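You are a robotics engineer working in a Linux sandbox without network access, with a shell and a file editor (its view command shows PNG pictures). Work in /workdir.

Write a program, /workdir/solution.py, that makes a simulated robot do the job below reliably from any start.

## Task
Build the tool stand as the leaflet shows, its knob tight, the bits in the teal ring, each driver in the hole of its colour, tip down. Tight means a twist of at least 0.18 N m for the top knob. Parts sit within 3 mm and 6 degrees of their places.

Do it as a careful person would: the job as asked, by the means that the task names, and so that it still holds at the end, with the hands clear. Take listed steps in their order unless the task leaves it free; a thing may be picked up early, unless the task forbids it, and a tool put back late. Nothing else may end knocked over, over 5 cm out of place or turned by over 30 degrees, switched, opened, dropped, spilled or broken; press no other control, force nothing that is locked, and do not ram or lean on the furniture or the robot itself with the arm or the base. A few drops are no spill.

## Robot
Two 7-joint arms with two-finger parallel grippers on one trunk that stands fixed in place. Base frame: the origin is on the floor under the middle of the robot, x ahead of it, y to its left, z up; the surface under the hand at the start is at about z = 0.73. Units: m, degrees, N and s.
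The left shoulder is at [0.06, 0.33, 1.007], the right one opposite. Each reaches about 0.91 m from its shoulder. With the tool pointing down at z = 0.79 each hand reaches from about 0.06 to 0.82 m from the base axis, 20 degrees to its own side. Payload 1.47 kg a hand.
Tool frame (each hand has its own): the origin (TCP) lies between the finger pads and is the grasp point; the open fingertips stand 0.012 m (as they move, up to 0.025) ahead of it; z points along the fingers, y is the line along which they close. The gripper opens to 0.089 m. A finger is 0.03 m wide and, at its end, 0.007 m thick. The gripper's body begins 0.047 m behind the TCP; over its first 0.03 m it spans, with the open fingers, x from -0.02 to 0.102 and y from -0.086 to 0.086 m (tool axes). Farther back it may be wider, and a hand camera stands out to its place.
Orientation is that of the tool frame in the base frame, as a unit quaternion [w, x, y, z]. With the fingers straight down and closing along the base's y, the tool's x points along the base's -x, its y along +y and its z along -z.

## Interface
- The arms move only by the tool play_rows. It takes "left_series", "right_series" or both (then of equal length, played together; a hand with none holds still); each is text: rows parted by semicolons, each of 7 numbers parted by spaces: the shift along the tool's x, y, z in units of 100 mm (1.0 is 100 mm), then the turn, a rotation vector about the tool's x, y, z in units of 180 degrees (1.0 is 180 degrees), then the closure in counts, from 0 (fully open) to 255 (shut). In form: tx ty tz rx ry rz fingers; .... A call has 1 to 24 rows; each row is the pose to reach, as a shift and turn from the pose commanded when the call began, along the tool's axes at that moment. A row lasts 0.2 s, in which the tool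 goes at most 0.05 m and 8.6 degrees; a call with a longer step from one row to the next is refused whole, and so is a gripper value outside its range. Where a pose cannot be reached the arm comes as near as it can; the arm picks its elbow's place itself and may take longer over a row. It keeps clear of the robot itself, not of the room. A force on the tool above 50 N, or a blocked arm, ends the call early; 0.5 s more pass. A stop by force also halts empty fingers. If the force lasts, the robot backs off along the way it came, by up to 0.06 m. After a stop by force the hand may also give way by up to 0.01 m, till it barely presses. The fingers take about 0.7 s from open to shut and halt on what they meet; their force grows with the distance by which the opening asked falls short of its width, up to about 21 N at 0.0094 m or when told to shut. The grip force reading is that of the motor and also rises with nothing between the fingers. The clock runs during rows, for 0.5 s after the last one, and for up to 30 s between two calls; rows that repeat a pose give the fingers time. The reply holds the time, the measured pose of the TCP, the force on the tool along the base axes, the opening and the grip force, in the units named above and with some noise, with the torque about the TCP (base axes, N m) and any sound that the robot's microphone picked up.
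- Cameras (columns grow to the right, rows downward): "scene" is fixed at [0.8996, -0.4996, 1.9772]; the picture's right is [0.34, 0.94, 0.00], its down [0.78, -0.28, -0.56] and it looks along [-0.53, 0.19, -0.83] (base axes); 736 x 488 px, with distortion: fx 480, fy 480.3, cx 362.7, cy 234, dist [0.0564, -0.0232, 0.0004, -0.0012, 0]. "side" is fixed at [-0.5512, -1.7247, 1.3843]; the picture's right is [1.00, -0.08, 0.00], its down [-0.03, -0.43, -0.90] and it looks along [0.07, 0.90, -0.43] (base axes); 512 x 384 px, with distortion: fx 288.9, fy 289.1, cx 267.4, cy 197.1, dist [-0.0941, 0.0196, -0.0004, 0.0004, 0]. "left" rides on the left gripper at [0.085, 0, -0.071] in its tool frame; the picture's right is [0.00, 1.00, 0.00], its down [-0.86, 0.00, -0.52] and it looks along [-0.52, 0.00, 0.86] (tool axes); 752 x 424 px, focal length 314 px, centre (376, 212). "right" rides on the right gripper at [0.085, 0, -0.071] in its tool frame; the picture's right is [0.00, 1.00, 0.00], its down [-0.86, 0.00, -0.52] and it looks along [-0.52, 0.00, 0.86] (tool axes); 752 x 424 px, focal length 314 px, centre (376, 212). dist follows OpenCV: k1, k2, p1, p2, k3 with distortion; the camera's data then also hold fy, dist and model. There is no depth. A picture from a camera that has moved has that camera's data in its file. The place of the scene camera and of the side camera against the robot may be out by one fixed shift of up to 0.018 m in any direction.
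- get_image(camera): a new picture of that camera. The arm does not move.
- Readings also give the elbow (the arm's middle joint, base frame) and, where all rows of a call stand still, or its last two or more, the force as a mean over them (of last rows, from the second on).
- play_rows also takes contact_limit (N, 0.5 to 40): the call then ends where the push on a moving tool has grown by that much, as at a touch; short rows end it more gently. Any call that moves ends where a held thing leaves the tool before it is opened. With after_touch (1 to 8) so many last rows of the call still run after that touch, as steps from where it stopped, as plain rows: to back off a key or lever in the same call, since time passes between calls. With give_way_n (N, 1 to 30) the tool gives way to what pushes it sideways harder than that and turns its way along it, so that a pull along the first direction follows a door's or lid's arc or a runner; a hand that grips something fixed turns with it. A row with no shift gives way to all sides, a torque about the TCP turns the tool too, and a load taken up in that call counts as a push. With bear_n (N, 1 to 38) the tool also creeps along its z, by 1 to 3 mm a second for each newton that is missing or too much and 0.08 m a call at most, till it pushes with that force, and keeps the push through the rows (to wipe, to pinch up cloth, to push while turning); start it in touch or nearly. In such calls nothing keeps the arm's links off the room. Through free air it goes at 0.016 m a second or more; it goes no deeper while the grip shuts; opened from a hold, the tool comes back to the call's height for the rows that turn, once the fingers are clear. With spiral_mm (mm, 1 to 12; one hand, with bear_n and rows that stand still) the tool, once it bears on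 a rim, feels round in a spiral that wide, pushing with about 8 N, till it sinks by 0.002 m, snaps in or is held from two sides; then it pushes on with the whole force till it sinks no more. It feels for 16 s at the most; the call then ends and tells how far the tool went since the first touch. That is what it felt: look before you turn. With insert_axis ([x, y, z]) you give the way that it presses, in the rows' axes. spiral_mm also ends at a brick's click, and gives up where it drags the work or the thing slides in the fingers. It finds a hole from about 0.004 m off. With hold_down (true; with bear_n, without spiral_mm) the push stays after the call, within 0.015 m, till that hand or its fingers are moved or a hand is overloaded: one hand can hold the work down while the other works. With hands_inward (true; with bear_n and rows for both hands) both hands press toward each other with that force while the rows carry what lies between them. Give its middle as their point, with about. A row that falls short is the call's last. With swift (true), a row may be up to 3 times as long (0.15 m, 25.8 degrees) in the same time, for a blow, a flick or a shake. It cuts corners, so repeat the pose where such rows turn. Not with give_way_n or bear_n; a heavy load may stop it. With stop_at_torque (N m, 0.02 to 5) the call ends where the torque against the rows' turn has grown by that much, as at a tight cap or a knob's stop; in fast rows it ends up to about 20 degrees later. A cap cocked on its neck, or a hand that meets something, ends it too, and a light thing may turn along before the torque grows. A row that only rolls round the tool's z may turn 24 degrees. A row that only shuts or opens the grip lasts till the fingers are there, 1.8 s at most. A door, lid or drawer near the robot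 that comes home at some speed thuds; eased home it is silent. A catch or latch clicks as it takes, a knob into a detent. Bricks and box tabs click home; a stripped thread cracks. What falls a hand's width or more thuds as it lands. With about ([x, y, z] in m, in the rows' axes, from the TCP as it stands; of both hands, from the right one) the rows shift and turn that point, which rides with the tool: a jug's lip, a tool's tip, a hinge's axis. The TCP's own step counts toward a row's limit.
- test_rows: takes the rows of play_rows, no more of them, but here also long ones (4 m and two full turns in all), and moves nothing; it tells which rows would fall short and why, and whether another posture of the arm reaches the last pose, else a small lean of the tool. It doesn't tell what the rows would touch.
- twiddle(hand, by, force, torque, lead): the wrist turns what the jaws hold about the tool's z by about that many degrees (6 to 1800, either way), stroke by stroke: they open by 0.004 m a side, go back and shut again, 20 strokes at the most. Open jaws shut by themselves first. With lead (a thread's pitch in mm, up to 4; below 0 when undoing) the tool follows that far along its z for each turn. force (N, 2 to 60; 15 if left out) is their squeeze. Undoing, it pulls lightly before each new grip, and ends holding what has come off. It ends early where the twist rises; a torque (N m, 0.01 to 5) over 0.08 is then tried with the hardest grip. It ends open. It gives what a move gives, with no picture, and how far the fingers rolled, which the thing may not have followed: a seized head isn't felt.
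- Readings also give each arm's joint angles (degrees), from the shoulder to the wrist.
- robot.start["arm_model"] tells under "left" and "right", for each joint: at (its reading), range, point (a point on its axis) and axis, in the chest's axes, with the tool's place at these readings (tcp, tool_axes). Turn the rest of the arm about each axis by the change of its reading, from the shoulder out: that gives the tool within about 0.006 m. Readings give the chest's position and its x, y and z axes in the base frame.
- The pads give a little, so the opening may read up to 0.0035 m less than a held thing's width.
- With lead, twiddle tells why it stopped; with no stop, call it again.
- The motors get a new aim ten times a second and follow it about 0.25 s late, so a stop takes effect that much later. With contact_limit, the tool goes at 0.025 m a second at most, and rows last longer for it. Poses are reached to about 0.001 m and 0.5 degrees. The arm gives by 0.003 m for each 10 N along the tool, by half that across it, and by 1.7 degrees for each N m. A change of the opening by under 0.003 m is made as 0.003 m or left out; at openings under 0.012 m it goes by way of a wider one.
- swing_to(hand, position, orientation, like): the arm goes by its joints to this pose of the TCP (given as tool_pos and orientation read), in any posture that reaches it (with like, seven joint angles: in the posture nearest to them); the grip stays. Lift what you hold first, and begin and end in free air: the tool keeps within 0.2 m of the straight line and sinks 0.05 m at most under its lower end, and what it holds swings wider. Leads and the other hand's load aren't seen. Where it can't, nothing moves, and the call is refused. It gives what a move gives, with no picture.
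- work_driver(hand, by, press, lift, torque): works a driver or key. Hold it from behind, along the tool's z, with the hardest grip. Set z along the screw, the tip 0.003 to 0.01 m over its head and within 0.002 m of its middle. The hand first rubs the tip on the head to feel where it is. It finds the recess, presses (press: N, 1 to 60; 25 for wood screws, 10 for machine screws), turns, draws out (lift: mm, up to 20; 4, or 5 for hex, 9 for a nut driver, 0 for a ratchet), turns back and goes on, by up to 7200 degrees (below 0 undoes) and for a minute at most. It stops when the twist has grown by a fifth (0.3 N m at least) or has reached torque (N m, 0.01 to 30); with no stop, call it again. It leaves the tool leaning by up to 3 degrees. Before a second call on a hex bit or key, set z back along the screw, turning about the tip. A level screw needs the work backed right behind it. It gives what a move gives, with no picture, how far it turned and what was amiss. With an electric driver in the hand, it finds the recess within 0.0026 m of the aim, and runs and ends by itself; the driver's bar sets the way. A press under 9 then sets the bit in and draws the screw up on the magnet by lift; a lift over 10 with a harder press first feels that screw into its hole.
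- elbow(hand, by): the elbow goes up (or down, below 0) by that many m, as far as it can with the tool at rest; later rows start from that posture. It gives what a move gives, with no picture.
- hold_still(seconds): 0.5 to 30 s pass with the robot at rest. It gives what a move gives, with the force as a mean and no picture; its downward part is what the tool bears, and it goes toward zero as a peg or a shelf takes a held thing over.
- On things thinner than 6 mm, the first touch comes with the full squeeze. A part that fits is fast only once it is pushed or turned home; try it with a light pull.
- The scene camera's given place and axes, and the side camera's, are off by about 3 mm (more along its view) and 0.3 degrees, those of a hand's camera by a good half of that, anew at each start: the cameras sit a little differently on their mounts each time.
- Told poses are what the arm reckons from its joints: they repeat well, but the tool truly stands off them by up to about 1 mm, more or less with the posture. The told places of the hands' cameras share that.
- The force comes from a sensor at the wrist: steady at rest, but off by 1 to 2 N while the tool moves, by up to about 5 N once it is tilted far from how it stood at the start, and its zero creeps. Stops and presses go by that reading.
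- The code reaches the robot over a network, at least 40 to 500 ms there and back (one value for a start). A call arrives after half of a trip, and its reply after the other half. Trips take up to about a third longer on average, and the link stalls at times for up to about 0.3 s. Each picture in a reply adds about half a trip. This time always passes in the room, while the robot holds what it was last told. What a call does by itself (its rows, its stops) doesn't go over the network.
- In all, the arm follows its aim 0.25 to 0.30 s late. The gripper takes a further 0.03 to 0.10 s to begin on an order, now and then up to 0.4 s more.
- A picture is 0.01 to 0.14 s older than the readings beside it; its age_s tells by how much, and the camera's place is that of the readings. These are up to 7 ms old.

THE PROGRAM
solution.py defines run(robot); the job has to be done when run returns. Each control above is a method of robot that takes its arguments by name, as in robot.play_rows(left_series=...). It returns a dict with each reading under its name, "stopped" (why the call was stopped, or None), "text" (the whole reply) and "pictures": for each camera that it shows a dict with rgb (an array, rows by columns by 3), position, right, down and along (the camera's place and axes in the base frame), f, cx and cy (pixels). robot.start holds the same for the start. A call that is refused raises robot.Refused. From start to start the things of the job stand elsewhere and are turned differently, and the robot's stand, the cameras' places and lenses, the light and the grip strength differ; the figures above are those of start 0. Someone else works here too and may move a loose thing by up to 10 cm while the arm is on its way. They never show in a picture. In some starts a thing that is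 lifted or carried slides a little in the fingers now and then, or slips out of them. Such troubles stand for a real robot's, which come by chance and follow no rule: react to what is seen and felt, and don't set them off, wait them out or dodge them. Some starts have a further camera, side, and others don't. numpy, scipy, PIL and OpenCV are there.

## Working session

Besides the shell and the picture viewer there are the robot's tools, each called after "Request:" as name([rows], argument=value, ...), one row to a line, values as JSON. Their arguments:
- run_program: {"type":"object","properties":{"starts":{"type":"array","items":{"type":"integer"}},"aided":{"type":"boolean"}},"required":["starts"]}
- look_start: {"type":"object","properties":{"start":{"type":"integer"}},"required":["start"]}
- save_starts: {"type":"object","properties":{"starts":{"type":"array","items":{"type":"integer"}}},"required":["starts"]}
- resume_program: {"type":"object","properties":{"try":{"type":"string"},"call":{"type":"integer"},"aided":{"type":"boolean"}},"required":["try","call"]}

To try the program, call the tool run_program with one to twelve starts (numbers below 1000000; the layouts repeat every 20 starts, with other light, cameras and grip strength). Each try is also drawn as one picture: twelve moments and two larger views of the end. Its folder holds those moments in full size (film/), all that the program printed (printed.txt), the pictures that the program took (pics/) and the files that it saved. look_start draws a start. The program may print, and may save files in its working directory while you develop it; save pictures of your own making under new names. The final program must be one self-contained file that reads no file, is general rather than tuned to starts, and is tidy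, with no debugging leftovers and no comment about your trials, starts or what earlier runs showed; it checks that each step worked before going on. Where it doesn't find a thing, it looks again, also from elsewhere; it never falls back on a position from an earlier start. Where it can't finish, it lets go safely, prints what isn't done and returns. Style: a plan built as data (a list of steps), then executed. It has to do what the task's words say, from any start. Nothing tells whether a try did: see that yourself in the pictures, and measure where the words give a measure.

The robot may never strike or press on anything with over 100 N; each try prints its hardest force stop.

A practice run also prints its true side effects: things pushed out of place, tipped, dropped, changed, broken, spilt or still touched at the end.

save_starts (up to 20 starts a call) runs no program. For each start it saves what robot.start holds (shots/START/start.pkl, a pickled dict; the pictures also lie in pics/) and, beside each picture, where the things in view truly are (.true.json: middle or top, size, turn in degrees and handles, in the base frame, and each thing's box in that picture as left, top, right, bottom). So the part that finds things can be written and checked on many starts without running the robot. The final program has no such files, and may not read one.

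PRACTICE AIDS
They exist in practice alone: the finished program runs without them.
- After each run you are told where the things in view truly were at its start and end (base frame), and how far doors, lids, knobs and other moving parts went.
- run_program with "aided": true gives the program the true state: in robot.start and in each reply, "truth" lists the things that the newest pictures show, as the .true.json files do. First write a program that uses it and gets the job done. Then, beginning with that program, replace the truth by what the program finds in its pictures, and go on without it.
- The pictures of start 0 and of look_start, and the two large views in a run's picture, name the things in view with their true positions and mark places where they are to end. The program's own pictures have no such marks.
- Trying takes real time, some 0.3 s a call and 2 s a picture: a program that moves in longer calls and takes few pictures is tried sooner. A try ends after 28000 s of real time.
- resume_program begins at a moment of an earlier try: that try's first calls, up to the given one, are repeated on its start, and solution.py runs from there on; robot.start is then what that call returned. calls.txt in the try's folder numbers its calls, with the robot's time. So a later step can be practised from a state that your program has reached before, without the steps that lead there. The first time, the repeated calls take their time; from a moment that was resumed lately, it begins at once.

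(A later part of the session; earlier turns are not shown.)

```bash
cd /workdir && cat src/d_rods.py src/e_arm.py
```

```text
# ---------------------------------------------------------------- finding a fallen bit or driver

class Changes:
    """Where a picture differs from an earlier one from the same place, but for the things known to have moved."""

    def __init__(self, picture, earlier, bodies, moved, part):
        self.picture, self.depth = picture, picture.depth_of(bodies)
        behind = np.minimum(self.depth + 2 * MM, picture.depth_of([]))
        covered = np.pad(np.uint8(picture.depth_of(moved + picture.blockers) < behind)[2:-2, 2:-2], 2, constant_values=1)
        self.telling = cv2.dilate(covered, np.ones((5, 5))) == 0
        odd = self.difference(earlier, 2 * part.kind.radius * MM * picture.focal / 0.2)
        self.strength = np.clip(odd / (2 * np.percentile(odd, 80) + 0.03) - 0.3, 0, 1) * self.telling
        if part.colour is not None:
            self.strength *= np.sqrt(colour_match(picture.relative(picture.rgb), PALETTE[part.colour]))

    def difference(self, earlier, width):
        """The change in tone at each pixel, without slight shifts and without changes of light over wide areas."""
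        picture = self.picture
        places = earlier.project(picture.eye + picture.rays * self.depth[..., None])
        greys = [np.uint8(rgb.mean(-1)) for rgb in (picture.rgb, picture.sample(earlier.rgb, places))]
        flow = cv2.DISOpticalFlow_create(cv2.DISOPTICAL_FLOW_PRESET_MEDIUM).calc(*greys, None)
        changes = []
        for slip in (0, np.clip(flow, -4, 4)):
            now, before = np.log(picture.rgb + 20), np.log(picture.sample(earlier.rgb, places + slip) + 20)
            ratio = np.uint8(np.clip(128.5 + 128 * (now - before), 0, 255))
            now -= cv2.medianBlur(ratio, 2 * int(2.5 * width) + 1) / 128 - 1
            near = np.ones((3, 3))
            changes.append(np.abs(now - np.clip(now, cv2.erode(before, near), cv2.dilate(before, near))).max(-1))
        return np.minimum(*changes)

    def read(self, points):
        """How much has changed at these points, and whether the picture can tell."""
        cells, ahead = self.picture.cells(points), (points - self.picture.eye) @ self.picture.camera[:3, 2]
        tells = (ahead < self.depth[cells] + 2 * MM) & self.telling[cells]
        return self.strength[cells] * tells, tells

    def merit(self, kind, middles, axes):
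        """High where all along a rod's stout part has changed, but not on both sides of it or beyond its ends."""
        middles, half = middles[:, None], np.ptp(kind.stout) / 2 * MM * axes[:, None]
        across = np.cross(axes[:, None], unit(middles - self.picture.eye))
        line, aside = middles + np.linspace(-0.95, 0.95, 8)[:, None] * half, kind.radius * MM * unit(across)
        (one, tells), (other, _) = (self.read(line + side * aside) for side in (-0.45, 0.45))
        flanks = np.minimum(*(self.read(line[:, 1::2] + side * aside)[0] for side in (-2.5, 2.5)))
        beyond = self.read(middles + np.c_[[-1.35, 1.35]] * half)[0]
        size = np.linalg.norm(across[:, 0], axis=-1) + 0.15
        return size * (((one + other) / 2 - 0.35 * tells).mean(1) - 0.7 * flanks.mean(1) - 0.1 * beyond.mean(1))

    def suspects(self, height):
        """Points along the rays through the changes, from the surface behind them up to this height."""
        found = np.flatnonzero(self.strength > 0.5)
        found = found[::1 + len(found) // 8000]
        depths = self.depth.ravel()[found, None] - np.arange(2 * MM, height, 3 * MM)
        return (self.picture.eye + self.picture.rays.reshape(-1, 1, 3)[found] * depths[..., None]).reshape(-1, 3)


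def search_rod(kind, views, ground, allowed):
    """The merit, middle and axis of the likeliest rod that rests on the ground and shows in these views."""
    def merit(middles, axes):
        along = (np.linspace(0, kind.height, 7) - np.mean(kind.stout)) * MM
        points = middles[:, None] + np.r_[along, -along][:, None] * axes[:, None]
        afloat = np.maximum((points[..., 2] - ground(points)).min(1) - (kind.radius + 2) * MM, 0)
        return sum(view.merit(kind, middles, axes) for view in views) - afloat / 0.01 - 9 * ~allowed(middles)

    points = np.concatenate([view.suspects(0.7 * kind.height * MM + 0.01) for view in views])
    points = points[allowed(points)]
    agreement = sum(strength - 0.35 * tells for strength, tells in (view.read(points) for view in views))
    points = points[np.argsort(-agreement)[:20000]]
    points = points[np.sort(np.unique(np.round(points / (1.2 * kind.radius * MM)), axis=0, return_index=True)[1])][:600]
    rises = np.linspace(0, 1, 100) ** 1.5
    axes = np.c_[polar(np.sqrt(1 - rises[:, None] ** 2), 137.5 * np.arange(100)), rises]
    middles, axes = np.repeat(points, len(axes), 0), np.tile(axes, (len(points), 1))
    merits, found = merit(middles, axes), [(0.0, None, None)]
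    length, chance = np.ptp(kind.stout) * MM, np.random.default_rng(0)
    while len(found) < 12 and np.any(merits > 0):
        middle, axis = middles[merits.argmax()], axes[merits.argmax()]
        merits[(np.linalg.norm(middles - middle, axis=1) < length / 2) & (np.abs(axes @ axis) > 0.7)] = 0
        for scale in (1, 0.6, 0.35, 0.2):
            noise = scale * np.r_[np.zeros((1, 7)), chance.normal(size=(300, 7))]
            tried = (middle + 0.6 * kind.radius * MM * noise[:, :3] + 0.15 * length * noise[:, 3:4] * axis,
                     unit(axis + 0.12 * noise[:, 4:]))
            rated = merit(*tried)
            middle, axis = (values[rated.argmax()] for values in tried)
        found.append((rated.max(), middle, axis))
    return max(found, key=lambda entry: entry[0])


def pose_along(point, axis, height):
    """The pose of a rod with this axis that has this height (mm) at the point; its y axis lies level."""
    pose = shift(*point) @ turn(Z, np.degrees(np.arctan2(axis[1], axis[0])))
    return pose @ turn(Y, np.degrees(np.arccos(np.clip(axis[2], -1, 1)))) @ shift(z=-height * MM)


class Outlines:
    """Tells how well a rod's outline shows in a picture. Edges are summed along the rod, since steel is faint."""

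    def __init__(self, picture, kind, others):
        self.picture, self.kind = picture, kind
        depth = cv2.erode(np.float32(picture.depth_of(others + picture.blockers)), np.ones((5, 5)))
        self.layers = np.dstack([np.log(picture.rgb + 20), depth])

    def scores(self, axis, middles):
        """The merits of rods with this axis at these middles, and how much they count; the picture may be out by 1 mm."""
        picture, centre = self.picture, middles.mean(0)
        across = np.cross(axis, unit(centre - picture.eye))
        weight, across = np.linalg.norm(across), unit(across)
        sights, normal = middles - picture.eye, np.cross(axis, across)
        places = picture.eye + sights * ((centre - picture.eye) @ normal / (sights @ normal))[:, None] - centre
        pitch = np.array([self.kind.height / 40 * MM, 0.8 * np.linalg.norm(centre - picture.eye) / picture.focal])
        places = places @ np.c_[axis, across] / pitch
        reach = np.minimum(np.abs(places).max(0) + (28, 8 + self.kind.radius * 2 * MM / pitch[1]), 90).astype(int)
        lengths, widths = (np.arange(-count, count + 1) * step for count, step in zip(reach, pitch))
        points = centre + lengths[:, None, None] * axis + widths[:, None] * across
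        pixels = picture.project(points)
        patch = picture.sample(self.layers, pixels)
        ahead = (points - picture.eye) @ picture.camera[:3, 2]
        clear = np.float32(picture.inside(pixels) & (ahead < patch[..., 3] + 0.008))
        merit = self.match(patch[..., :3], clear, pitch)
        for sigma in np.array([1.0, 0.8]) * MM / pitch:
            steps = np.arange(-int(2.5 * sigma) - 1, int(2.5 * sigma) + 2)
            merit = np.max([np.roll(merit, step, 0) - 0.02 * (step / sigma) ** 2 for step in steps], 0).T
        layers = np.dstack([merit, cv2.blur(clear, (9, 41))])
        return weight * picture.sample(layers, (places + reach)[None, :, ::-1])[0].T

    def match(self, tones, clear, pitch):
        """For each place of a patch that runs along the rod: edges where its outline is, and none just outside."""
        def at(layer, height, side):
            offset = np.array([side, height - kind.height / 2]) * MM / pitch[::-1]
            return cv2.warpAffine(layer, np.c_[np.eye(2), -offset], layer.shape[::-1])

        kind, (along, across) = self.kind, np.gradient(tones, axis=(0, 1)) * clear[..., None]
        across = cv2.blur(across, (1, 9))
        sides = np.linalg.norm(across, axis=-1) - 0.8 * np.linalg.norm(cv2.GaussianBlur(across, (15, 1), 0), axis=-1)
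        sides = np.maximum(sides, 0) / (np.abs(sides) + 0.004) - 0.15 * cv2.blur(clear, (1, 9))
        merit, count = 0, 0
        for height, side in itertools.product(np.array([-0.15, 0.1, 0.25, 0.4, 0.53, 0.75, 0.88, 1.15]) * kind.height, (-1, 1)):
            radii = [radius / MM for _, _, radius, bottom, top in kind.shape.rods if bottom <= height * MM <= top]
            if radii:
                outside = max(radii[0] + 3.5 * pitch[1] / MM, kind.radius)
                merit, count = merit + at(sides, height, side * radii[0]), count + 1
            else:
                outside = kind.radius * (1 if height < 0 else 0.5)
            merit = merit - 0.5 * at(sides, height, side * outside)
        steps = cv2.blur(np.linalg.norm(along, axis=-1), (int(1.6 * kind.radius * MM / pitch[1]) | 1, 1))
        steps /= steps + 0.02
        shoulders, plain = (np.mean([at(steps, height, 0) for height in heights], 0)
                            for heights in (kind.shoulders, np.linspace(*kind.shoulders[:2], 7)[1:-1]))
        return merit / count + 0.7 * (shoulders - plain)


def axes_round(axis, spread, step):
    """Directions within this many degrees of an axis."""
    frame, steps = pose_along(np.zeros(3), axis, 0), np.arange(-spread, spread + 0.1, step)
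    return [(frame @ turn(X, a) @ turn(Y, b))[:3, 2] for a in steps for b in steps if np.hypot(a, b) <= spread]


def level_round(point, reach):
    return grid(point, (-reach, reach), (-reach, reach), 0.4 * MM) + (point[2] - TABLE) * Z


def best_rod(outlines, trials, others):
    """The best rod among these trials, each an axis and the middles to try it at, that is none of the other rods."""
    kind, best = outlines[0].kind, Fit(np.eye(4), -np.inf)
    taken = np.reshape([other.middle for other in others if other.kind is kind], (-1, 3))
    for axis, middles in trials:
        merits, weights = sum(outline.scores(axis, middles) for outline in outlines)
        apart = np.linalg.norm(np.cross(middles[:, None] - taken, Z), axis=-1).min(1, initial=1)
        merits = merits / (0.3 + weights) - (axis[2] ** 2 > 0.7) * (apart < 2.5 * kind.radius * MM)
        if merits.max() > best.support:
            best = Fit(pose_along(middles[merits.argmax()], axis, kind.height / 2), merits.max())
    return best


def in_hole(kind, hole):
    """The trials for a rod that stands in a hole; a bit has room to lean."""
    return [(axis, hole[None, :3, 3] + kind.height / 2 * MM * axis) for axis in axes_round(Z, 18 * (kind is BIT), 6)]


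def fit_rod(kind, middle, axis, pictures, others, floor, holes):
    """The rod near this line: leaning any way, but rather in one of these holes, or flat or upright on the floor.

    A bit that stands shows less than one that lies, and its shadow looks much like one that lies.
    """
    outlines, half = [Outlines(picture, kind, others) for picture in pictures], kind.height / 2 * MM
    across, along = np.arange(-7, 7.1, 1.4) * MM, np.arange(-half / 2, half / 2, 1.4 * MM)
    box = carry(pose_along(np.zeros(3), axis, 0), np.stack(np.meshgrid(across, across, along), -1).reshape(-1, 3))
    ways = [(0.3 if kind is BIT else 0.03, in_hole(kind, hole)) for hole in holes
            if np.linalg.norm(hole[:3, 3] + half * Z - middle) < 0.025]
    for way in (axis, -axis):
        centre = middle + (half - np.mean(kind.stout) * MM) * way
        ways.append((0, [(tried, centre + box) for tried in axes_round(way, *((18, 6) if kind is BIT else (6, 1.5)))]))
        if kind is BIT and abs(axis[2]) < 0.5 and middle[2] < floor + 0.008:
            places = level_round(np.r_[centre[:2], floor + 2.1 * MM], 7 * MM)
            ways.append((0.08, [(carry(turn(Z, degrees), unit(way * (1, 1, 0))), places) for degrees in range(-24, 25, 3)]))
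    if kind is BIT:
        ways.append((0.25, [(Z, level_round(np.r_[middle[:2], floor + half], 20 * MM))]))
    results = [(best_rod(outlines, trials, others), bonus) for bonus, trials in ways]
    log("   rods", *[f"\n      {bonus} {(carry(found.pose, (0, 0, half)) / MM).round(1)} {found.pose[:3, 2]} {found.support:.2f}" for found, bonus in results])
    return max(results, key=lambda result: result[0].support + result[1] * (result[0].support > 0.25))[0]


# ---------------------------------------------------------------- arms

class Mishap(Exception):
    """A step did not go as planned; it may be tried again."""


def between(start, end, sweep=None, stride=0.04, twist=8.0):
    """Evenly spaced poses from after the start to the end, turning by sweep about the vertical."""
    if sweep is None:
        sweep = wrapped(heading_of(end) - heading_of(start))
    rest = step_between(start, turn(Z, -sweep) @ end)[3:]
    way = end[:3, 3] - start[:3, 3]
    count = int(np.ceil(max(np.linalg.norm(way) / stride, np.hypot(sweep, np.degrees(np.linalg.norm(rest))) / twist, 0.5)))
    poses = []
    for share in np.arange(1, count + 1) / count:
        pose = turn(Z, share * sweep) @ nudged(start, np.r_[0, 0, 0, share * rest])
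        pose[:3, 3] = start[:3, 3] + share * way
        poses.append(pose)
    return poses


class Arm:
    """An arm with its hand. While it has a load, hold is that part's pose in the tool's frame."""

    def __init__(self, robot, side):
        self.robot, self.side = robot, side
        self.sense = 1 if side == "left" else -1
        self.shoulder = np.array([0.06, 0.33 * self.sense, 1.007])
        self.rest_pose = tool_at((0.30, 0.42 * self.sense, 1.04), 55 * self.sense)
        self.closure, self.mount = 0, CAMERA_MOUNT
        self.load, self.grip, self.hold = None, None, None
        self.bias = np.zeros(3)
        self.first_shot = robot.start["pictures"][side]
        self.read(robot.start)

    def read(self, reply):
        w, x, y, z = reply[f"{self.side}_orientation"]
        self.reported = np.array(reply[f"{self.side}_tool_pos"])
        self.pose = shift(*self.reported + self.bias)
        self.pose[:3, :3] = Rotation.from_quat([x, y, z, w]).as_matrix()
        self.opening = reply[f"{self.side}_opening"]
        self.force = np.array(reply[f"{self.side}_wrist_force"])
        self.torque = np.array(reply[f"{self.side}_wrist_torque"])
        self.joints = reply[f"{self.side}_joint angles"]
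        return reply

    def shoot(self):
        return self.robot.get_image(camera=self.side)["pictures"][self.side]

    def look(self):
        picture = Picture(self.shoot(), self.mount, self.opening)
        self.pose = picture.tool
        self.bias += 0.3 * (self.pose[:3, 3] - self.reported - self.bias)
        return picture

    def view_at(self, tool):
        return View(tool, self.first_shot, self.mount, FULL_OPENING)

    def outline(self, *openings):
        """Points all over the hand as it is and at these openings, and over its load, in the tool's frame."""
        points = [hand_points(opening) for opening in (self.opening, *openings)]
        return np.concatenate(points + ([carry(self.hold, self.load.shape.points)] if self.load else []))

    def rows(self, poses):
        steps, before = [], np.zeros(3)
        for pose in poses:
            step = step_between(self.pose, pose)
            twins = step[3:] + np.outer([0, -2 * np.pi, 2 * np.pi], unit(step[3:]))
            before = twins[np.linalg.norm(twins - before, axis=1).argmin()]
            steps.append(np.r_[step[:3], before])
        series = "; ".join(" ".join(f"{value:.6f}" for value in (*step[:3] * 10, *step[3:] / np.pi))
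                           + f" {self.closure}" for step in steps)
        return {f"{self.side}_series": series}

    def follow(self, poses, **options):
        """Plays poses; returns why the arm stopped early, or None."""
        for first in range(0, len(poses), 24):
            batch = poses[first:first + 24]
            reply = self.read(self.robot.play_rows(**self.rows(batch), **options))
            if reply["stopped"]:
                return reply["stopped"]
            if "out of reach" in reply["text"] and distance_between(self.pose, batch[-1]) > 3 * MM:
                return "out of reach"
        return None

    def move(self, *poses, stride=0.04, **options):
        """Goes in straight lines through these poses."""
        legs = [between(a, b, stride=stride) for a, b in zip([self.pose, *poses], poses)]
        return self.follow(sum(legs, []), **options)

    def set_opening(self, opening):
        self.closure = int(np.clip(round(255 * (1 - opening / FULL_OPENING)), 0, 255))

    def open_to(self, opening):
        self.set_opening(opening)
        self.follow([self.pose] * 2)

    @property
    def still_holds(self):
        return self.opening > 0.5 * self.grip.width * MM

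    def swing(self, tool):
        """Goes to a pose high in the air and ends with the elbow up and the wrist at ease."""
        like = [-self.sense * self.bearing(tool), -20, 0, 130, 0, 70, self.winding(tool) - 175]
        orientation = np.roll(Rotation.from_matrix(tool[:3, :3]).as_quat(), 1)
        try:
            self.read(self.robot.swing_to(hand=self.side, position=tool[:3, 3].tolist(),
                                          orientation=orientation.tolist(), like=[float(angle) for angle in like]))
        except self.robot.Refused:
            self.move(tool)

    def can_follow(self, poses):
        picked = [poses[k] for k in np.unique(np.linspace(0, len(poses) - 1, 24).round().astype(int))]
        try:
            return "fall short" not in self.robot.test_rows(**self.rows(picked))["text"]
        except self.robot.Refused:
            return False

    def bearing(self, tool):
        wrist = carry(tool, (0, 0, -0.247)) - self.shoulder
        return np.degrees(np.arctan2(wrist[1], wrist[0]))

    def winding(self, tool, near=175):
        """The wrist's turn at a pose: about 0 to 360 degrees from one of its stops to the other."""
        return near + wrapped(self.sense * (heading_of(tool) - self.bearing(tool)) - near)

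    @property
    def wound(self):
        return self.winding(self.pose, self.joints[6] + 175)

    @property
    def askew(self):
        """How far the shoulder has drifted from the posture with the elbow up, in degrees."""
        return abs(self.joints[0] + self.sense * self.bearing(self.pose))

    def sweep(self, start, end, wound):
        """The turn about the vertical between two poses that keeps the wrist off its stops."""
        return self.sense * (self.winding(end) - wound) + self.bearing(end) - self.bearing(start)

    def strain(self, tool):
        """How awkward a pose is for this arm; infinite where it is out of reach."""
        toward = self.shoulder - carry(tool, (0, 0, -0.247))
        span = np.linalg.norm(toward - 0.076 * unit(toward - tool[:3, 2] * (toward @ tool[:3, 2])))
        if not 0.15 < span < 0.644:
            return np.inf
        wound = self.winding(tool)
        if not 6 < wound < 335:
            return np.inf
        return (max(0, span - 0.59) / 0.025) ** 2 + (max(0, 0.25 - span) / 0.04) ** 2 \
            + (max(0, 25 - wound) / 20) ** 2 + max(0, wound - 60) / 200 + (max(0, -self.sense * tool[1, 3]) / 0.14) ** 2
```

```bash
cd /workdir && sed -n 1,300p src/f_bench.py
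```

```text
# ---------------------------------------------------------------- room to move

class Relief:
    """All that stands on the ground. What stays above its heights can come and go straight up."""
    CELL, CORNER, SIZE = 2 * MM, np.array([0.0, -0.8]), (500, 800)

    def __init__(self, bodies, ground=TABLE):
        self.ground, self.solids, self.widened = np.full(self.SIZE, ground, np.float32), [], {}
        for body in bodies:
            for (normals, offsets), corners in zip(body.shape.solids, body.shape.corners):
                normals = normals @ body.pose[:3, :3].T
                scale = np.where(normals[:, 2] > 0.95, 10, 1)
                self.solids.append((carry(body.pose, corners), normals.T * scale, (offsets + normals @ body.pose[:3, 3]) * scale))
        self.solids.sort(key=lambda solid: solid[0][:, 2].max())
        self.bounds = np.reshape([(corners.min(0), corners.max(0)) for corners, _, _ in self.solids], (-1, 2, 3))
        heights = np.zeros(self.SIZE, np.float32)
        for corners, _, _ in self.solids:
            cv2.fillConvexPoly(heights, cv2.convexHull(np.int32(np.c_[self.cells(corners)[::-1]])), float(corners[:, 2].max()))
        self.heights = np.maximum(heights, self.ground)

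    def cells(self, points):
        index = np.clip(np.round((points[..., :2] - self.CORNER) / self.CELL).astype(int), 0, np.array(self.SIZE) - 1)
        return index[..., 0], index[..., 1]

    def under(self, points, margin=0.0):
        """The height of the tallest thing within a margin of each point."""
        count = round(margin / self.CELL)
        if count not in self.widened:
            disc = cv2.getStructuringElement(cv2.MORPH_ELLIPSE, (2 * count + 1,) * 2)
            self.widened[count] = cv2.dilate(self.heights, disc)
        return self.widened[count][self.cells(points)]

    def with_stray(self, kind):
        """Makes room for a bit or driver that may stand or lean anywhere."""
        length = kind.height * MM
        spread = cv2.dilate(self.heights, np.ones((1 + int(length / 2 / self.CELL),) * 2))
        self.heights, self.widened = np.maximum(self.heights, np.minimum(spread + 0.8 * length, TABLE + 0.2)), {}
        return self

    def room(self, points):
        """How far the bare table reaches round each point."""
        bare = np.uint8(self.heights < TABLE + MM)
        return cv2.distanceTransform(bare, cv2.DIST_L2, 5)[self.cells(points)] * self.CELL

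    def shortfall(self, points, margin=0.0):
        """How far these points must rise to clear all that stands within a margin of them."""
        return float(np.max(self.under(points, margin) - points[:, 2]))

    def clearance(self, points, limit=0.024):
        """How near these points come to anything, up to a limit; height over a level face counts tenfold."""
        points = points[self.under(points, limit) + limit / 10 > points[:, 2]]
        if len(points):
            limit = min(limit, 10 * np.min(points[:, 2] - self.ground[self.cells(points)]))
            lows, highs = self.bounds[:, 0] - limit, self.bounds[:, 1] + limit
            for k in np.flatnonzero(np.all((lows < points.max(0)) & (highs > points.min(0)), 1)):
                if limit > 0:
                    near, (_, normals, offsets) = points[np.all((points > lows[k]) & (points < highs[k]), 1)], self.solids[k]
                    limit = (near @ normals - offsets).max(1).min(initial=limit)
        return limit

    def crowding(self, points):
        """0 with room all round, more where it is tight, infinite where the points would touch."""
        clearance = self.clearance(points)
        return 0.024 / max(clearance, MM) - 1 if clearance > 0 else np.inf

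    def way_out(self, points, directions, least=0.0):
        """The shortest shift in one of these directions after which the points can go straight up, or None."""
        for distance in np.arange(4 * MM, 0.12, 4 * MM):
            directions = [way for way in directions if self.clearance(points + distance * way, MM) > 0]
            for way in directions:
                if distance >= least and self.shortfall(points + distance * way) < 0:
                    return distance * way
        return None


def ground_round(post, leaflet):
    """The heights of the table, of the things beside the mat, and of the leaflet, which leans back from its foot."""
    x, y = (Relief.CORNER[k] + Relief.CELL * np.arange(Relief.SIZE[k]) for k in (0, 1))
    beside = np.select([np.abs(y - post[1]) > 0.52, np.abs(y - post[1]) > 0.40], [0.105, 0.035])
    foot = leaflet[0, 3] + leaflet[0, 1] / leaflet[1, 1] * np.clip(y - leaflet[1, 3], -0.21, 0.21) - 5 * MM
    return TABLE + np.maximum(beside, np.clip(np.tan(np.radians(LEAFLET_SLOPE)) * (x[:, None] - foot), 0, 0.3))


def within_a_row(a, b):
    step = step_between(a, b)
    return np.linalg.norm(step[:3]) < 0.036 and np.degrees(np.linalg.norm(step[3:])) < 8.1


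def route(arm, start, end, wound, relief, points):
    """Poses from start to end: straight up, over whatever is or may come in the way, straight down."""
    def clear_height(pose):
        placed = carry(pose, points)
        return pose[2, 3] + max(0, relief.shortfall(placed, 12 * MM) + 0.012, TABLE + 0.04 - placed[:, 2].min())

    way = [start] + between(start, end, arm.sweep(start, end, wound), stride=0.01, twist=4)
    needed = np.array([clear_height(pose) for pose in way])
    needed = np.maximum(needed, np.maximum(np.r_[needed[1:], 0], np.r_[0, needed[:-1]]))
    heights = np.minimum(np.maximum.accumulate(needed), np.maximum.accumulate(needed[::-1])[::-1])
    for order in (slice(None), slice(None, None, -1)):
        slope = 0.02 * np.arange(len(way))
        heights[order] = np.maximum.accumulate(heights[order] + slope) - slope
    way = [raised(pose, height - pose[2, 3]) for pose, height in zip(way, heights)]
    poses = [start]
    for pose, following in zip(way, way[1:] + [None]):
        if len(poses) == 1 or following is None or not within_a_row(poses[-1], following):
            poses += between(poses[-1], pose)
    return poses[1:] + between(poses[-1], end)


# ---------------------------------------------------------------- the bench and what is on it

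LOOSE_PARTS = {"well disc": WELL_DISC, "colour disc": COLOUR_DISC, "teal ring": BIT_RING,
               "spacer tube": SPACER, "knob": KNOB}
MAT = (-0.205, 0.11), (-0.30, 0.30)
RESTING = (3, 3, 0.5, 0.05, 0.05, 2)
FIXED = (2, 2, 0.5, 0.05, 0.05, 0.3)
ANYHOW = (4, 4, 4, 8, 8, 8)


@dataclass(eq=False)
class Part(Body):
    """Its state is one of fixed, loose, racked, held, lost and placed; a lost part keeps the pose that it had last.

    slot is a rod's place in the rack; misses holds the places where the part seemed to be and was not.
    """
    name: str = ""
    kind: Kind = None
    state: str = "lost"
    slot: np.ndarray = None
    colour: str = None
    misses: list = field(default_factory=list)

    @property
    def middle(self):
        return carry(self.pose, (0, 0, self.kind.height / 2 * MM))

    @property
    def points(self):
        return carry(self.pose, self.shape.points)

    def unmissed(self, places):
        """Whether the part may be at these places, for all that has been tried."""
        reach = (0.3 * self.kind.height if self.kind.is_rod else 15) * MM
        return sum((np.linalg.norm(places - miss, axis=-1) < reach for miss in self.misses), np.zeros(places.shape[:-1])) < 2


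def new_part(name, kind, state="lost", slot=None):
    return Part(kind.shape, None, name, kind, state, slot)


class Bench:
    """The arms, and where everything is as far as they have seen."""

    def __init__(self, robot):
        self.robot = robot
        self.arms = [Arm(robot, side) for side in ("left", "right")]
        self.base, self.rack, self.leaflet = new_part("base", BASE), new_part("rack", RACK), new_part("leaflet", LEAFLET)
        parts = [self.base, self.rack] + [new_part(name, kind) for name, kind in LOOSE_PARTS.items()]
        for word, kind, places in (("bit", BIT, RACK_BITS), ("driver", DRIVER, RACK_DRIVERS)):
            parts += [new_part(f"{word} {k + 1}", kind, "racked", shift(*np.array([*place, RACK_FLOOR]) * MM))
                      for k, place in enumerate(places)]
        self.parts = {part.name: part for part in parts}
        self.ground, self.hole_colours, self.record = TABLE, None, None

    @property
    def post(self):
        return None if self.base.pose is None else self.base.pose[:3, 3]

    def in_state(self, *states):
        return [part for part in self.parts.values() if part.state in states and part.pose is not None]

    def bodies(self, *left_out):
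        return [part for part in self.in_state("fixed", "loose", "racked", "placed") if part not in left_out]

    def loads(self):
        return [Body(arm.load.shape, arm.pose @ arm.hold) for arm in self.arms if arm.load is not None]

    def fill_rack(self):
        for part in self.parts.values():
            if part.state == "racked":
                part.pose = self.rack.pose @ part.slot

    def relief(self, *left_out):
        return Relief(self.bodies(*left_out), self.ground)

    def airspace(self):
        """The relief with room for the rods whose places are not known."""
        relief = self.relief()
        for kind in {part.kind for part in self.in_state("lost") if part.kind.is_rod}:
            relief.with_stray(kind)
        return relief

    # ------------------------------------------------------------ moving about

    def other(self, arm):
        return self.arms[arm is self.arms[0]]

    def make_way(self, arm):
        if not self.resting(self.other(arm)):
            self.rest(self.other(arm))
        if arm.askew > 50 and arm.load is None:
            self.rest(arm)

    def travel(self, arm, end, opening=None):
        """Goes to a pose with the other arm out of the way."""
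        self.make_way(arm)
        self.fly(arm, end, opening)

    def way_to(self, arm, end, opening=None):
        return route(arm, arm.pose, end, arm.wound, self.airspace(), arm.outline(opening or arm.opening))

    def fly(self, arm, end, opening=None):
        """The fingers open or close on the way only once the hand is clear of what it was near."""
        poses = self.way_to(arm, end, opening)
        if opening is not None:
            if self.airspace().shortfall(carry(arm.pose, hand_points(opening)), 6 * MM) > 0:
                arm.follow(poses[:np.argmax([pose[2, 3] for pose in poses]) + 1])
                poses = self.way_to(arm, end, opening)
            arm.set_opening(opening)
        stop = arm.follow(poses)
        if stop:
            raise Mishap(f"the {arm.side} arm stopped on its way: {stop}")

    def back_out(self, arm):
        """Takes a hand and its load from under whatever is above them."""
        start = raised(arm.pose, 3 * MM)
        directions = [Z, *unit(np.c_[polar(1, np.arange(0, 360, 20)), np.full(18, 0.25)])]
        way = self.relief().way_out(carry(start, arm.outline()), directions)
        log("back out", None if way is None else way / MM)
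        if way is not None and way[:2].any():
            arm.move(start, shift(*way) @ start, stride=4 * MM, contact_limit=5)

    def resting(self, arm):
        return distance_between(arm.pose, arm.rest_pose) < 0.02

    def rest(self, arm):
        try:
            self.fly(arm, arm.rest_pose)
        except Mishap:
            arm.move(raised(arm.pose, max(0, 1.0 - arm.pose[2, 3])))
        if arm.askew > 15 or not self.resting(arm):
            arm.swing(arm.rest_pose)

    # ------------------------------------------------------------ looking

    def look(self, arm):
        return arm.look().balance(self.post)

    def nearest_arms(self, place):
        empty = [arm for arm in self.arms if arm.load is None]
        return sorted(empty, key=lambda arm: np.linalg.norm(arm.shoulder - place) + 0.15 * self.resting(arm))

    def views_of(self, place, height, arms, swings=(25, 75, 130)):
        """Pictures of a place from this height above it, taken from one side after another."""
        for arm, swing in itertools.product(arms, swings):
            heading = arm.bearing(shift(*place) @ DOWN) + arm.sense * swing
            pose = tool_at(place + [*polar(-0.3 * height + 0.025, heading), height], heading, 0)
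            pose = raised(pose, max(0, self.airspace().shortfall(carry(pose, hand_points(FULL_OPENING)), 12 * MM) + 0.012))
            if arm.strain(pose) < np.inf:
                self.travel(arm, pose, FULL_OPENING)
                yield self.look(arm)

    def overviews(self):
        """Pictures of the whole mat, the most useful first."""
        left, right = self.arms
        for arm, x, y, z, heading, tilt in [
                (left, -0.10, 0.13, 1.00, 5, 15), (right, -0.10, -0.19, 1.00, -5, 15),
                (right, 0.0, -0.33, 0.98, -25, 5), (left, -0.03, 0.06, 0.98, -10, 5),
                (left, -0.02, 0.28, 0.97, 30, 10), (left, -0.17, 0.2, 0.97, 20, 20),
                (right, -0.17, -0.08, 0.97, 0, 20), (right, -0.05, -0.10, 0.99, -40, 0)]:
            pose = tool_at((self.post[0] + x, self.post[1] + y, z), heading, tilt)
            if arm.winding(pose, 0) < 12:
                pose = tool_at(pose[:3, 3], arm.bearing(pose) + 20 * arm.sense, tilt)
            if arm.strain(pose) < np.inf:
                self.travel(arm, pose, FULL_OPENING)
                yield self.look(arm)

    def choose_views(self, targets, aims, count, relief, others):
        """Arms and poses that show these points, each as near as there is room and where it adds most to the others."""
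        hand, options, chosen = hand_points(FULL_OPENING), [], []
        for aim, heading, tilt in itertools.product(aims, range(0, 360, 20), (5, -15, -32)):
            for distance in (0.13, 0.16, 0.19, 0.22, 0.26, 0.3):
                pose = tool_at(aim, heading, tilt) @ shift(*-CAMERA_MOUNT[:3, 3] - distance * carry(turn(Y, -20), Z))
                arms = [arm for arm in self.arms if arm.strain(pose) < 6]
                if arms and relief.shortfall(carry(pose, hand), 12 * MM) < -0.02:
                    view = arms[0].view_at(pose)
                    worth = view.shows(targets, others) / np.linalg.norm(view.eye - targets, axis=1)
                    worth *= 0.5 + np.linalg.norm(unit(view.eye - aim)[:2])
                    options += [(arm, pose, unit(view.eye - targets), worth / (1 + arm.strain(pose) / 10)) for arm in arms]
                    break
        while options and len(chosen) < count:
            options.sort(key=lambda option: option[3].sum() * (0.9 if self.resting(option[0]) else 1))
            arm, pose, sights, seen = options.pop()
            chosen.append((arm, pose))
            for _, _, other_sights, worth in options:
                worth *= np.where(seen > 0, np.clip(np.linalg.norm(other_sights - sights, axis=1), 0.1, 0.6), 1)
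        return chosen
```

```bash
cd /workdir && sed -n 300,600p src/f_bench.py
```

```text
    def visit(self, views):
        """The pictures from those of these views that can be reached, by their place in the list."""
        order = [(self.resting(arm), arm.side, arm.winding(pose), k) for k, (arm, pose) in enumerate(views)]
        pictures = {}
        for *_, k in sorted(order):
            arm, pose = views[k]
            self.make_way(arm)
            if arm.can_follow(self.way_to(arm, pose, FULL_OPENING)):
                self.fly(arm, pose, FULL_OPENING)
                pictures[k] = self.look(arm)
        return pictures

    def close_ups(self, part, pose, count):
        """Pictures from several sides of a part that is thought to have this pose."""
        others, state = self.bodies(part), part.state
        part.pose, part.state = pose, "loose"
        targets = carry(pose, np.outer(np.linspace(0, part.kind.height, 9) * MM, Z))
        targets[:, 2] = np.maximum(targets[:, 2], TABLE + 2 * MM)
        try:
            return list(self.visit(self.choose_views(targets, [part.middle], count, self.airspace().with_stray(BIT), others)).values())
        finally:
            part.state = state

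    # ------------------------------------------------------------ keeping track of things

    def track(self, parts, pictures, doubt, enough=0.5):
        """Moves these parts, as one, to where the pictures show them; tells whether they do."""
        found = fit_about(shift(*parts[0].middle), parts, pictures, doubt, self.bodies(*parts) + self.loads())
        clear = found.support > enough and found.points > 8
        for part in parts * clear:
            part.pose = found.pose @ part.pose
        return clear

    def track_rack(self, picture):
        self.track([self.rack], [picture], FIXED)
        self.fill_rack()

    def track_stand(self, pictures):
        """The stand is loose on the mat; the bits and drivers in it go along without being fitted."""
        before, placed = self.base.pose, self.in_state("placed")
        seen = self.track([self.base] + [part for part in placed if not part.kind.is_rod], pictures, RESTING, 0.45)
        for part in placed:
            if part.kind.is_rod:
                part.pose = self.base.pose @ inverse(before) @ part.pose
        return seen

    def measure_stand(self, arm):
        """Finds the stand from close by, in this arm's own reckoning."""
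        pictures = list(self.views_of(self.post, 0.175, [arm], (15, 70)))
        if self.track_stand(pictures):
            return
        stand = [self.base] + self.in_state("placed")
        group, shifts = Group(stand, self.base.pose), grid((0, 0), (-0.12, 0.12), (-0.12, 0.12), 2 * MM) - TABLE * Z
        pose = shift(*shifts[sum(picture.rate(group, self.base.pose, shifts) for picture in pictures).argmax()]) @ self.base.pose
        pose = max((pose @ turn(Z, degrees) for degrees in range(-40, 41, 2)),
                   key=lambda turned: sum(picture.rate(group, turned, np.zeros((1, 3)))[0] for picture in pictures))
        for part, member in zip(stand, group.members):
            part.pose = pose @ member.pose
        if not self.track_stand(pictures):
            raise Mishap("the stand is not clearly seen")

    def read_colours(self, spots, pictures):
        """Names eight colours; each of the spots gives the points of its colour for a picture."""
        samples = [[] for _ in spots]
        for picture in pictures:
            for found, place in zip(samples, spots):
                points = place(picture)
                points = points[picture.shows(points, self.bodies())]
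                found += list(picture.colours(points)) if len(points) else []
            if all(len(found) >= 12 for found in samples):
                log("colours", name_colours([np.median(found, 0) for found in samples]))
                return name_colours([np.median(found, 0) for found in samples])
        raise Mishap("not all colours can be seen")


# ---------------------------------------------------------------- finding the parts

def judge(kind, pose, pictures, doubt, others):
    """Fits a thing from this pose; the support of the result also counts its colour."""
    pose = fit(kind.shape, pose, pictures, doubt, others, reaches=(3, 1.5), turning=False).pose
    if kind.keyed:
        pose = best_turn(kind.shape, pose, pictures, others)
    found = fit(kind.shape, pose, pictures, doubt, others, reaches=(3, 2, 1, 1))
    match = max(tint(kind, carry(found.pose, kind.shape.spots), picture) for picture in pictures)
    return Fit(found.pose, found.support * (0.5 + 0.5 * match) * min(1, found.points / 50), found.points)


def spot(bench, part, picture, places, rests, state):
    """Looks for a thing that stands at one of these places of the table in one of these rests."""
    kind, others, best = part.kind, bench.bodies(part), Fit(None, 0.62)
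    for other in others:
        if other.kind is not RACK and other.slot is None and kind is not LEAFLET:
            places = places[np.linalg.norm(places - other.pose[:3, 3], axis=1) > 0.8 * (other.kind.radius + kind.radius) * MM]
    suspects = [found for rest in rests for found in search(kind, [rest], np.zeros(len(places), int), places, picture)]
    for _, pose in sorted(suspects, key=lambda suspect: -suspect[0])[:3]:
        doubt = (4, 4, 4, 3, 0.1, 2) if kind is LEAFLET else (4, 4, 0.5, 0.1, 0.1, 4)
        best = max(best, judge(kind, pose, [picture], doubt, others), key=lambda found: found.support)
    log("spot", part.name, round(best.support, 2), None if best.pose is None else (best.pose[:3, 3] / MM, round(yaw_of(best.pose))))
    if best.pose is not None:
        part.pose, part.state = best.pose, state


def find_fixtures(bench):
    """Measures how the cameras sit on the hands, and finds the base and the rack."""
    shots = {arm: [arm.first_shot] for arm in bench.arms}
    places = grid((0, 0), (0.25, 0.75), (-0.45, 0.35), 3 * MM)
    for arm in bench.arms:
        arm.set_opening(FULL_OPENING)
        arm.move(raised(arm.pose, max(0, 1.04 - arm.pose[2, 3])))
        arm.swing(tool_at((0.36, 0.3 * arm.sense, 1.05), 15 * arm.sense))
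    for x, y, tilt, spread in ((0.38, 0.2, 12, 0), (0.30, 0.15, 15, 16), (0.46, 0.15, 5, 40)):
        pictures = []
        for arm in bench.arms:
            arm.move(tool_at((x, y * arm.sense, 1.03), 0, tilt))
            shots[arm].append(arm.shoot())
            arm.mount = measure_mount(shots[arm])
            pictures.append(Picture(shots[arm][-1], arm.mount, arm.opening).balance((0.5, 0.0)))
        for fixture, picture in itertools.product((bench.base, bench.rack), pictures[::-1]):
            if fixture.pose is None:
                spot(bench, fixture, picture, places, [turn(Z, yaw) for yaw in range(-spread, spread + 1, 8)], "fixed")
        if bench.base.pose is not None and bench.rack.pose is not None:
            return bench.fill_rack()
    raise Mishap("the base or the rack was not found")


def find_leaflet(bench):
    """The leaflet stands behind the mat; unless it is seen, the hands keep to the mat."""
    places = grid(bench.post, (0.1, 0.26), (-0.15, 0.15), 3 * MM)
    rests = [turn(Z, yaw) @ turn(Y, -LEAFLET_SLOPE) for yaw in range(-28, 29, 4)]
    bench.ground = ground_round(bench.post, shift(*bench.post + MAT[0][1] * X))
    for arm, x, y in zip(bench.arms[::-1] * 2, (-0.08, -0.08, -0.13, -0.13), (-0.08, 0.0, -0.16, 0.08)):
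        bench.travel(arm, tool_at(bench.post + (x, y, 0.25), 0, -15), FULL_OPENING)
        spot(bench, bench.leaflet, bench.look(arm), places, rests, "fixed")
        if bench.leaflet.pose is not None:
            bench.ground = ground_round(bench.post, bench.leaflet.pose)
            return


def find_loose(bench):
    """Looks from one place after another until all the loose parts are found."""
    wanted, places = [bench.parts[name] for name in LOOSE_PARTS], grid(bench.post, (-0.25, 0.2), (-0.40, 0.40), 3 * MM)
    for picture in bench.overviews():
        for part in wanted:
            if part.pose is None:
                spot(bench, part, picture, places, [np.eye(4)], "loose")
        if all(part.pose is not None for part in wanted):
            return


def rests_of(kind):
    """Families of ways in which a part may lie: on either end, level or propped up, or on its side."""
    propped = [np.eye(4)] + [turn(np.r_[polar(1, toward), 0], lean) for lean in (8, 16, 26) for toward in range(0, 360, 30)]
    families = [[rest @ turn(Y, lean) for rest in propped] for lean in (0, 180)]
    families += [[turn(Z, yaw) @ turn(Y, 90)] for yaw in range(0, 360, 20) if 90 in kind.leans]
    return [[rest @ shift(z=-kind.height / 2 * MM) for rest in family] for family in families]


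def suspects_of(bench, part, pictures, places):
    """The fits to these pictures of a part that lies anyhow at one of these places or hangs on the post, the best first."""
    kind, others = part.kind, bench.bodies(part)
    ground, on_post = Relief(others).under, bench.post + np.outer(np.arange(BASE_TOP, STUD_TOP, 2) * MM, Z)
    trials = [(rests, *settle(kind, rests, places, ground)) for rests in rests_of(kind)]
    trials.append(([np.eye(4)], np.zeros(len(on_post), int), on_post))
    suspects = [found for trial in trials for picture in pictures for found in search(kind, *trial, picture)[:2]]
    fits = [judge(kind, pose, pictures, ANYHOW, others) for _, pose in sorted(suspects, key=lambda suspect: -suspect[0])[:10]]
    return sorted(fits, key=lambda found: -found.support)


def come_to_rest(part, pose, relief):
    """Notes where a part lies, made level and set on the ground where it nearly is."""
    part.pose, part.state = pose, "loose"
    lean = lean_of(pose)
    if min(lean, 180 - lean) < 4:
        level = turn(unit(np.cross(pose[:3, 2], Z)), wrapped(lean, 180))
        part.pose = shift(*part.middle) @ level @ shift(*-part.middle) @ pose
    below = relief.under(part.points) - part.points[:, 2]
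    sunk = below[below < 4 * MM].max(initial=-np.inf)
    part.pose = raised(part.pose, sunk if sunk > -3 * MM else 0)


def find_moved(bench, part):
    """Looks round the place where a loose part was last, then all over the bench, and checks each suspect from close by."""
    near = [] if part.pose is None else [np.r_[part.middle[:2], TABLE]]
    pictures = (picture for place in near for picture in bench.views_of(place, 0.22, bench.nearest_arms(place)[:1]))
    for picture in itertools.chain(pictures, bench.overviews()):
        for suspect in suspects_of(bench, part, [picture], grid(bench.post, (-0.25, 0.22), (-0.42, 0.42), 3 * MM))[:2]:
            middle = carry(suspect.pose, (0, 0, part.kind.height / 2 * MM))
            log("suspect", round(suspect.support, 2), middle / MM, suspect.pose[:3, 2])
            if suspect.support > 0.45 and part.unmissed(middle):
                close_ups = bench.close_ups(part, suspect.pose, 3)
                for found in suspects_of(bench, part, close_ups, grid(middle, (-0.04, 0.04), (-0.04, 0.04), 2 * MM))[:1]:
                    log("found", round(found.support, 2), carry(found.pose, (0, 0, part.kind.height / 2 * MM)) / MM, found.pose[:3, 2])
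                    if found.support > 0.5:
                        return come_to_rest(part, found.pose, bench.relief(part))
                part.misses += [middle] * 2
    part.misses.clear()
    raise Mishap(f"the {part.name} is nowhere to be seen")


@dataclass
class Record:
    """Pictures of the bench, with the views that they were taken from and the poses that the rods had."""
    views: list
    pictures: dict
    poses: dict


def record_bench(bench, kind):
    """Takes the pictures against which a rod of this kind will show if it falls."""
    middle = (bench.post + bench.rack.pose[:3, 3]) / 2
    targets = np.r_[grid(middle, (-0.1, 0.13), (-0.2, 0.2), 0.016), grid(middle, (-0.22, 0.2), (-0.3, 0.4), 0.035)]
    rim = np.c_[polar(0.052, np.arange(0, 360, 12)), np.zeros(30)]
    targets = np.concatenate([targets + 4 * MM * Z] + [bench.post + rim * scale + height * Z for scale, height in
                                                       ((1, 0.03), (1, 0.085), (0.6, 0.085), (0.6, 0.11))])
    aims = [bench.post + 0.05 * Z, middle, bench.rack.pose[:3, 3] + 0.03 * X]
    views = bench.choose_views(targets, aims, 8, bench.relief().with_stray(kind), bench.bodies())
    bench.record = Record(views, bench.visit(views), {part: part.pose for part in bench.bodies() if part.kind.is_rod})


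def changes_for(bench, part):
    record, pictures = bench.record, bench.visit(bench.record.views)
    moved = [Body(rod.shape, pose) for rod, before in record.poses.items()
             if rod.state == "lost" or distance_between(before, rod.pose) > 0.01
             for pose in [before] + [rod.pose] * (rod.state != "lost")]
    log("CHANGES", part.name, {k: picture.number for k, picture in pictures.items()}, {k: picture.number for k, picture in record.pictures.items()})
    return [Changes(picture, record.pictures[k], bench.bodies(), moved, part) for k, picture in pictures.items() if k in record.pictures]


def empty_holes(bench, kind):
    """The poses of a bit or driver in those holes of the rack and the stand that have none."""
    host, places, height = ("teal ring", BIT_HOLES, BIT_SEAT) if kind is BIT else ("colour disc", DRIVER_HOLES, DRIVER_SEAT)
    holes = [bench.parts[host].pose @ shift(*np.array([*place, height]) * MM) for place in places]
    holes += [bench.rack.pose @ part.slot for part in bench.parts.values() if part.kind is kind]
    return [hole for hole in holes if all(distance_between(hole, part.pose) > 5 * MM for part in bench.bodies())]


def look_closer(bench, part, suspect):
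    """Checks a rod's suspected pose from close by; tells whether it is there, and if so notes how it lies."""
    kind, relief, pictures = part.kind, bench.relief(), bench.close_ups(part, suspect, 4 if part.kind is BIT else 3)
    middle = carry(suspect, (0, 0, np.mean(kind.stout) * MM))
    log("CLOSER", part.name, [picture.number for picture in pictures], middle.round(4).tolist(), suspect[:3, 2].round(3).tolist())
    floor = TABLE if relief.under(middle) > middle[2] + 0.01 else relief.under(middle)
    found = fit_rod(kind, middle, suspect[:3, 2], pictures, bench.bodies(), floor, empty_holes(bench, kind)) if pictures else Fit(None)
    if found.support > 0.28:
        come_to_rest(part, found.pose, relief)
        log("found", round(found.support, 2), part.middle / MM, part.pose[:3, 2])
    else:
        part.misses += [middle] * 2
    return part.state != "lost"


def find_fallen(bench, part):
    """Looks for a bit or driver where it may have stayed, then by what has changed on the bench."""
    def allowed(points):
        return part.unmissed(points) & np.all(np.abs(points[..., :2] - bench.post[:2] + (0.08, 0)) < (0.28, 0.5), -1)

    def there(suspect):
        return allowed(carry(suspect, (0, 0, stout * MM))) and look_closer(bench, part, suspect)

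    relief, stout = Relief(bench.bodies()), np.mean(part.kind.stout)
    below = [hole for hole in empty_holes(bench, part.kind) if np.linalg.norm((hole - part.pose)[:2, 3]) < 8 * MM]
    if any(map(there, below or [part.pose] * (relief.shortfall(part.points) > -8 * MM))):
        return
    views = changes_for(bench, part)
    for _ in range(4):
        merit, middle, axis = search_rod(part.kind, views, lambda points: relief.under(points, 2 * MM), allowed)
        log("suspect", round(merit, 2), None if middle is None else (middle / MM).round(), axis)
        if merit < 0.8 and there(bench.rack.pose @ part.slot) or merit > 0.2 and there(pose_along(middle, axis, stout)):
            return
    part.misses.clear()
    raise Mishap(f"the {part.name} is nowhere to be seen")


def find_again(bench, part):
    """Finds a lost part. A rod that stands upright in the rack counts as racked, in whichever slot."""
    if not part.kind.is_rod:
        return find_moved(bench, part)
    find_fallen(bench, part)
    for other in bench.parts.values():
        if other.kind is part.kind and distance_between(bench.rack.pose @ other.slot, part.pose) < 2.5 * MM and lean_of(part.pose) < 4:
            part.slot, other.slot, part.state = other.slot, part.slot, "racked"
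            return bench.fill_rack()
```

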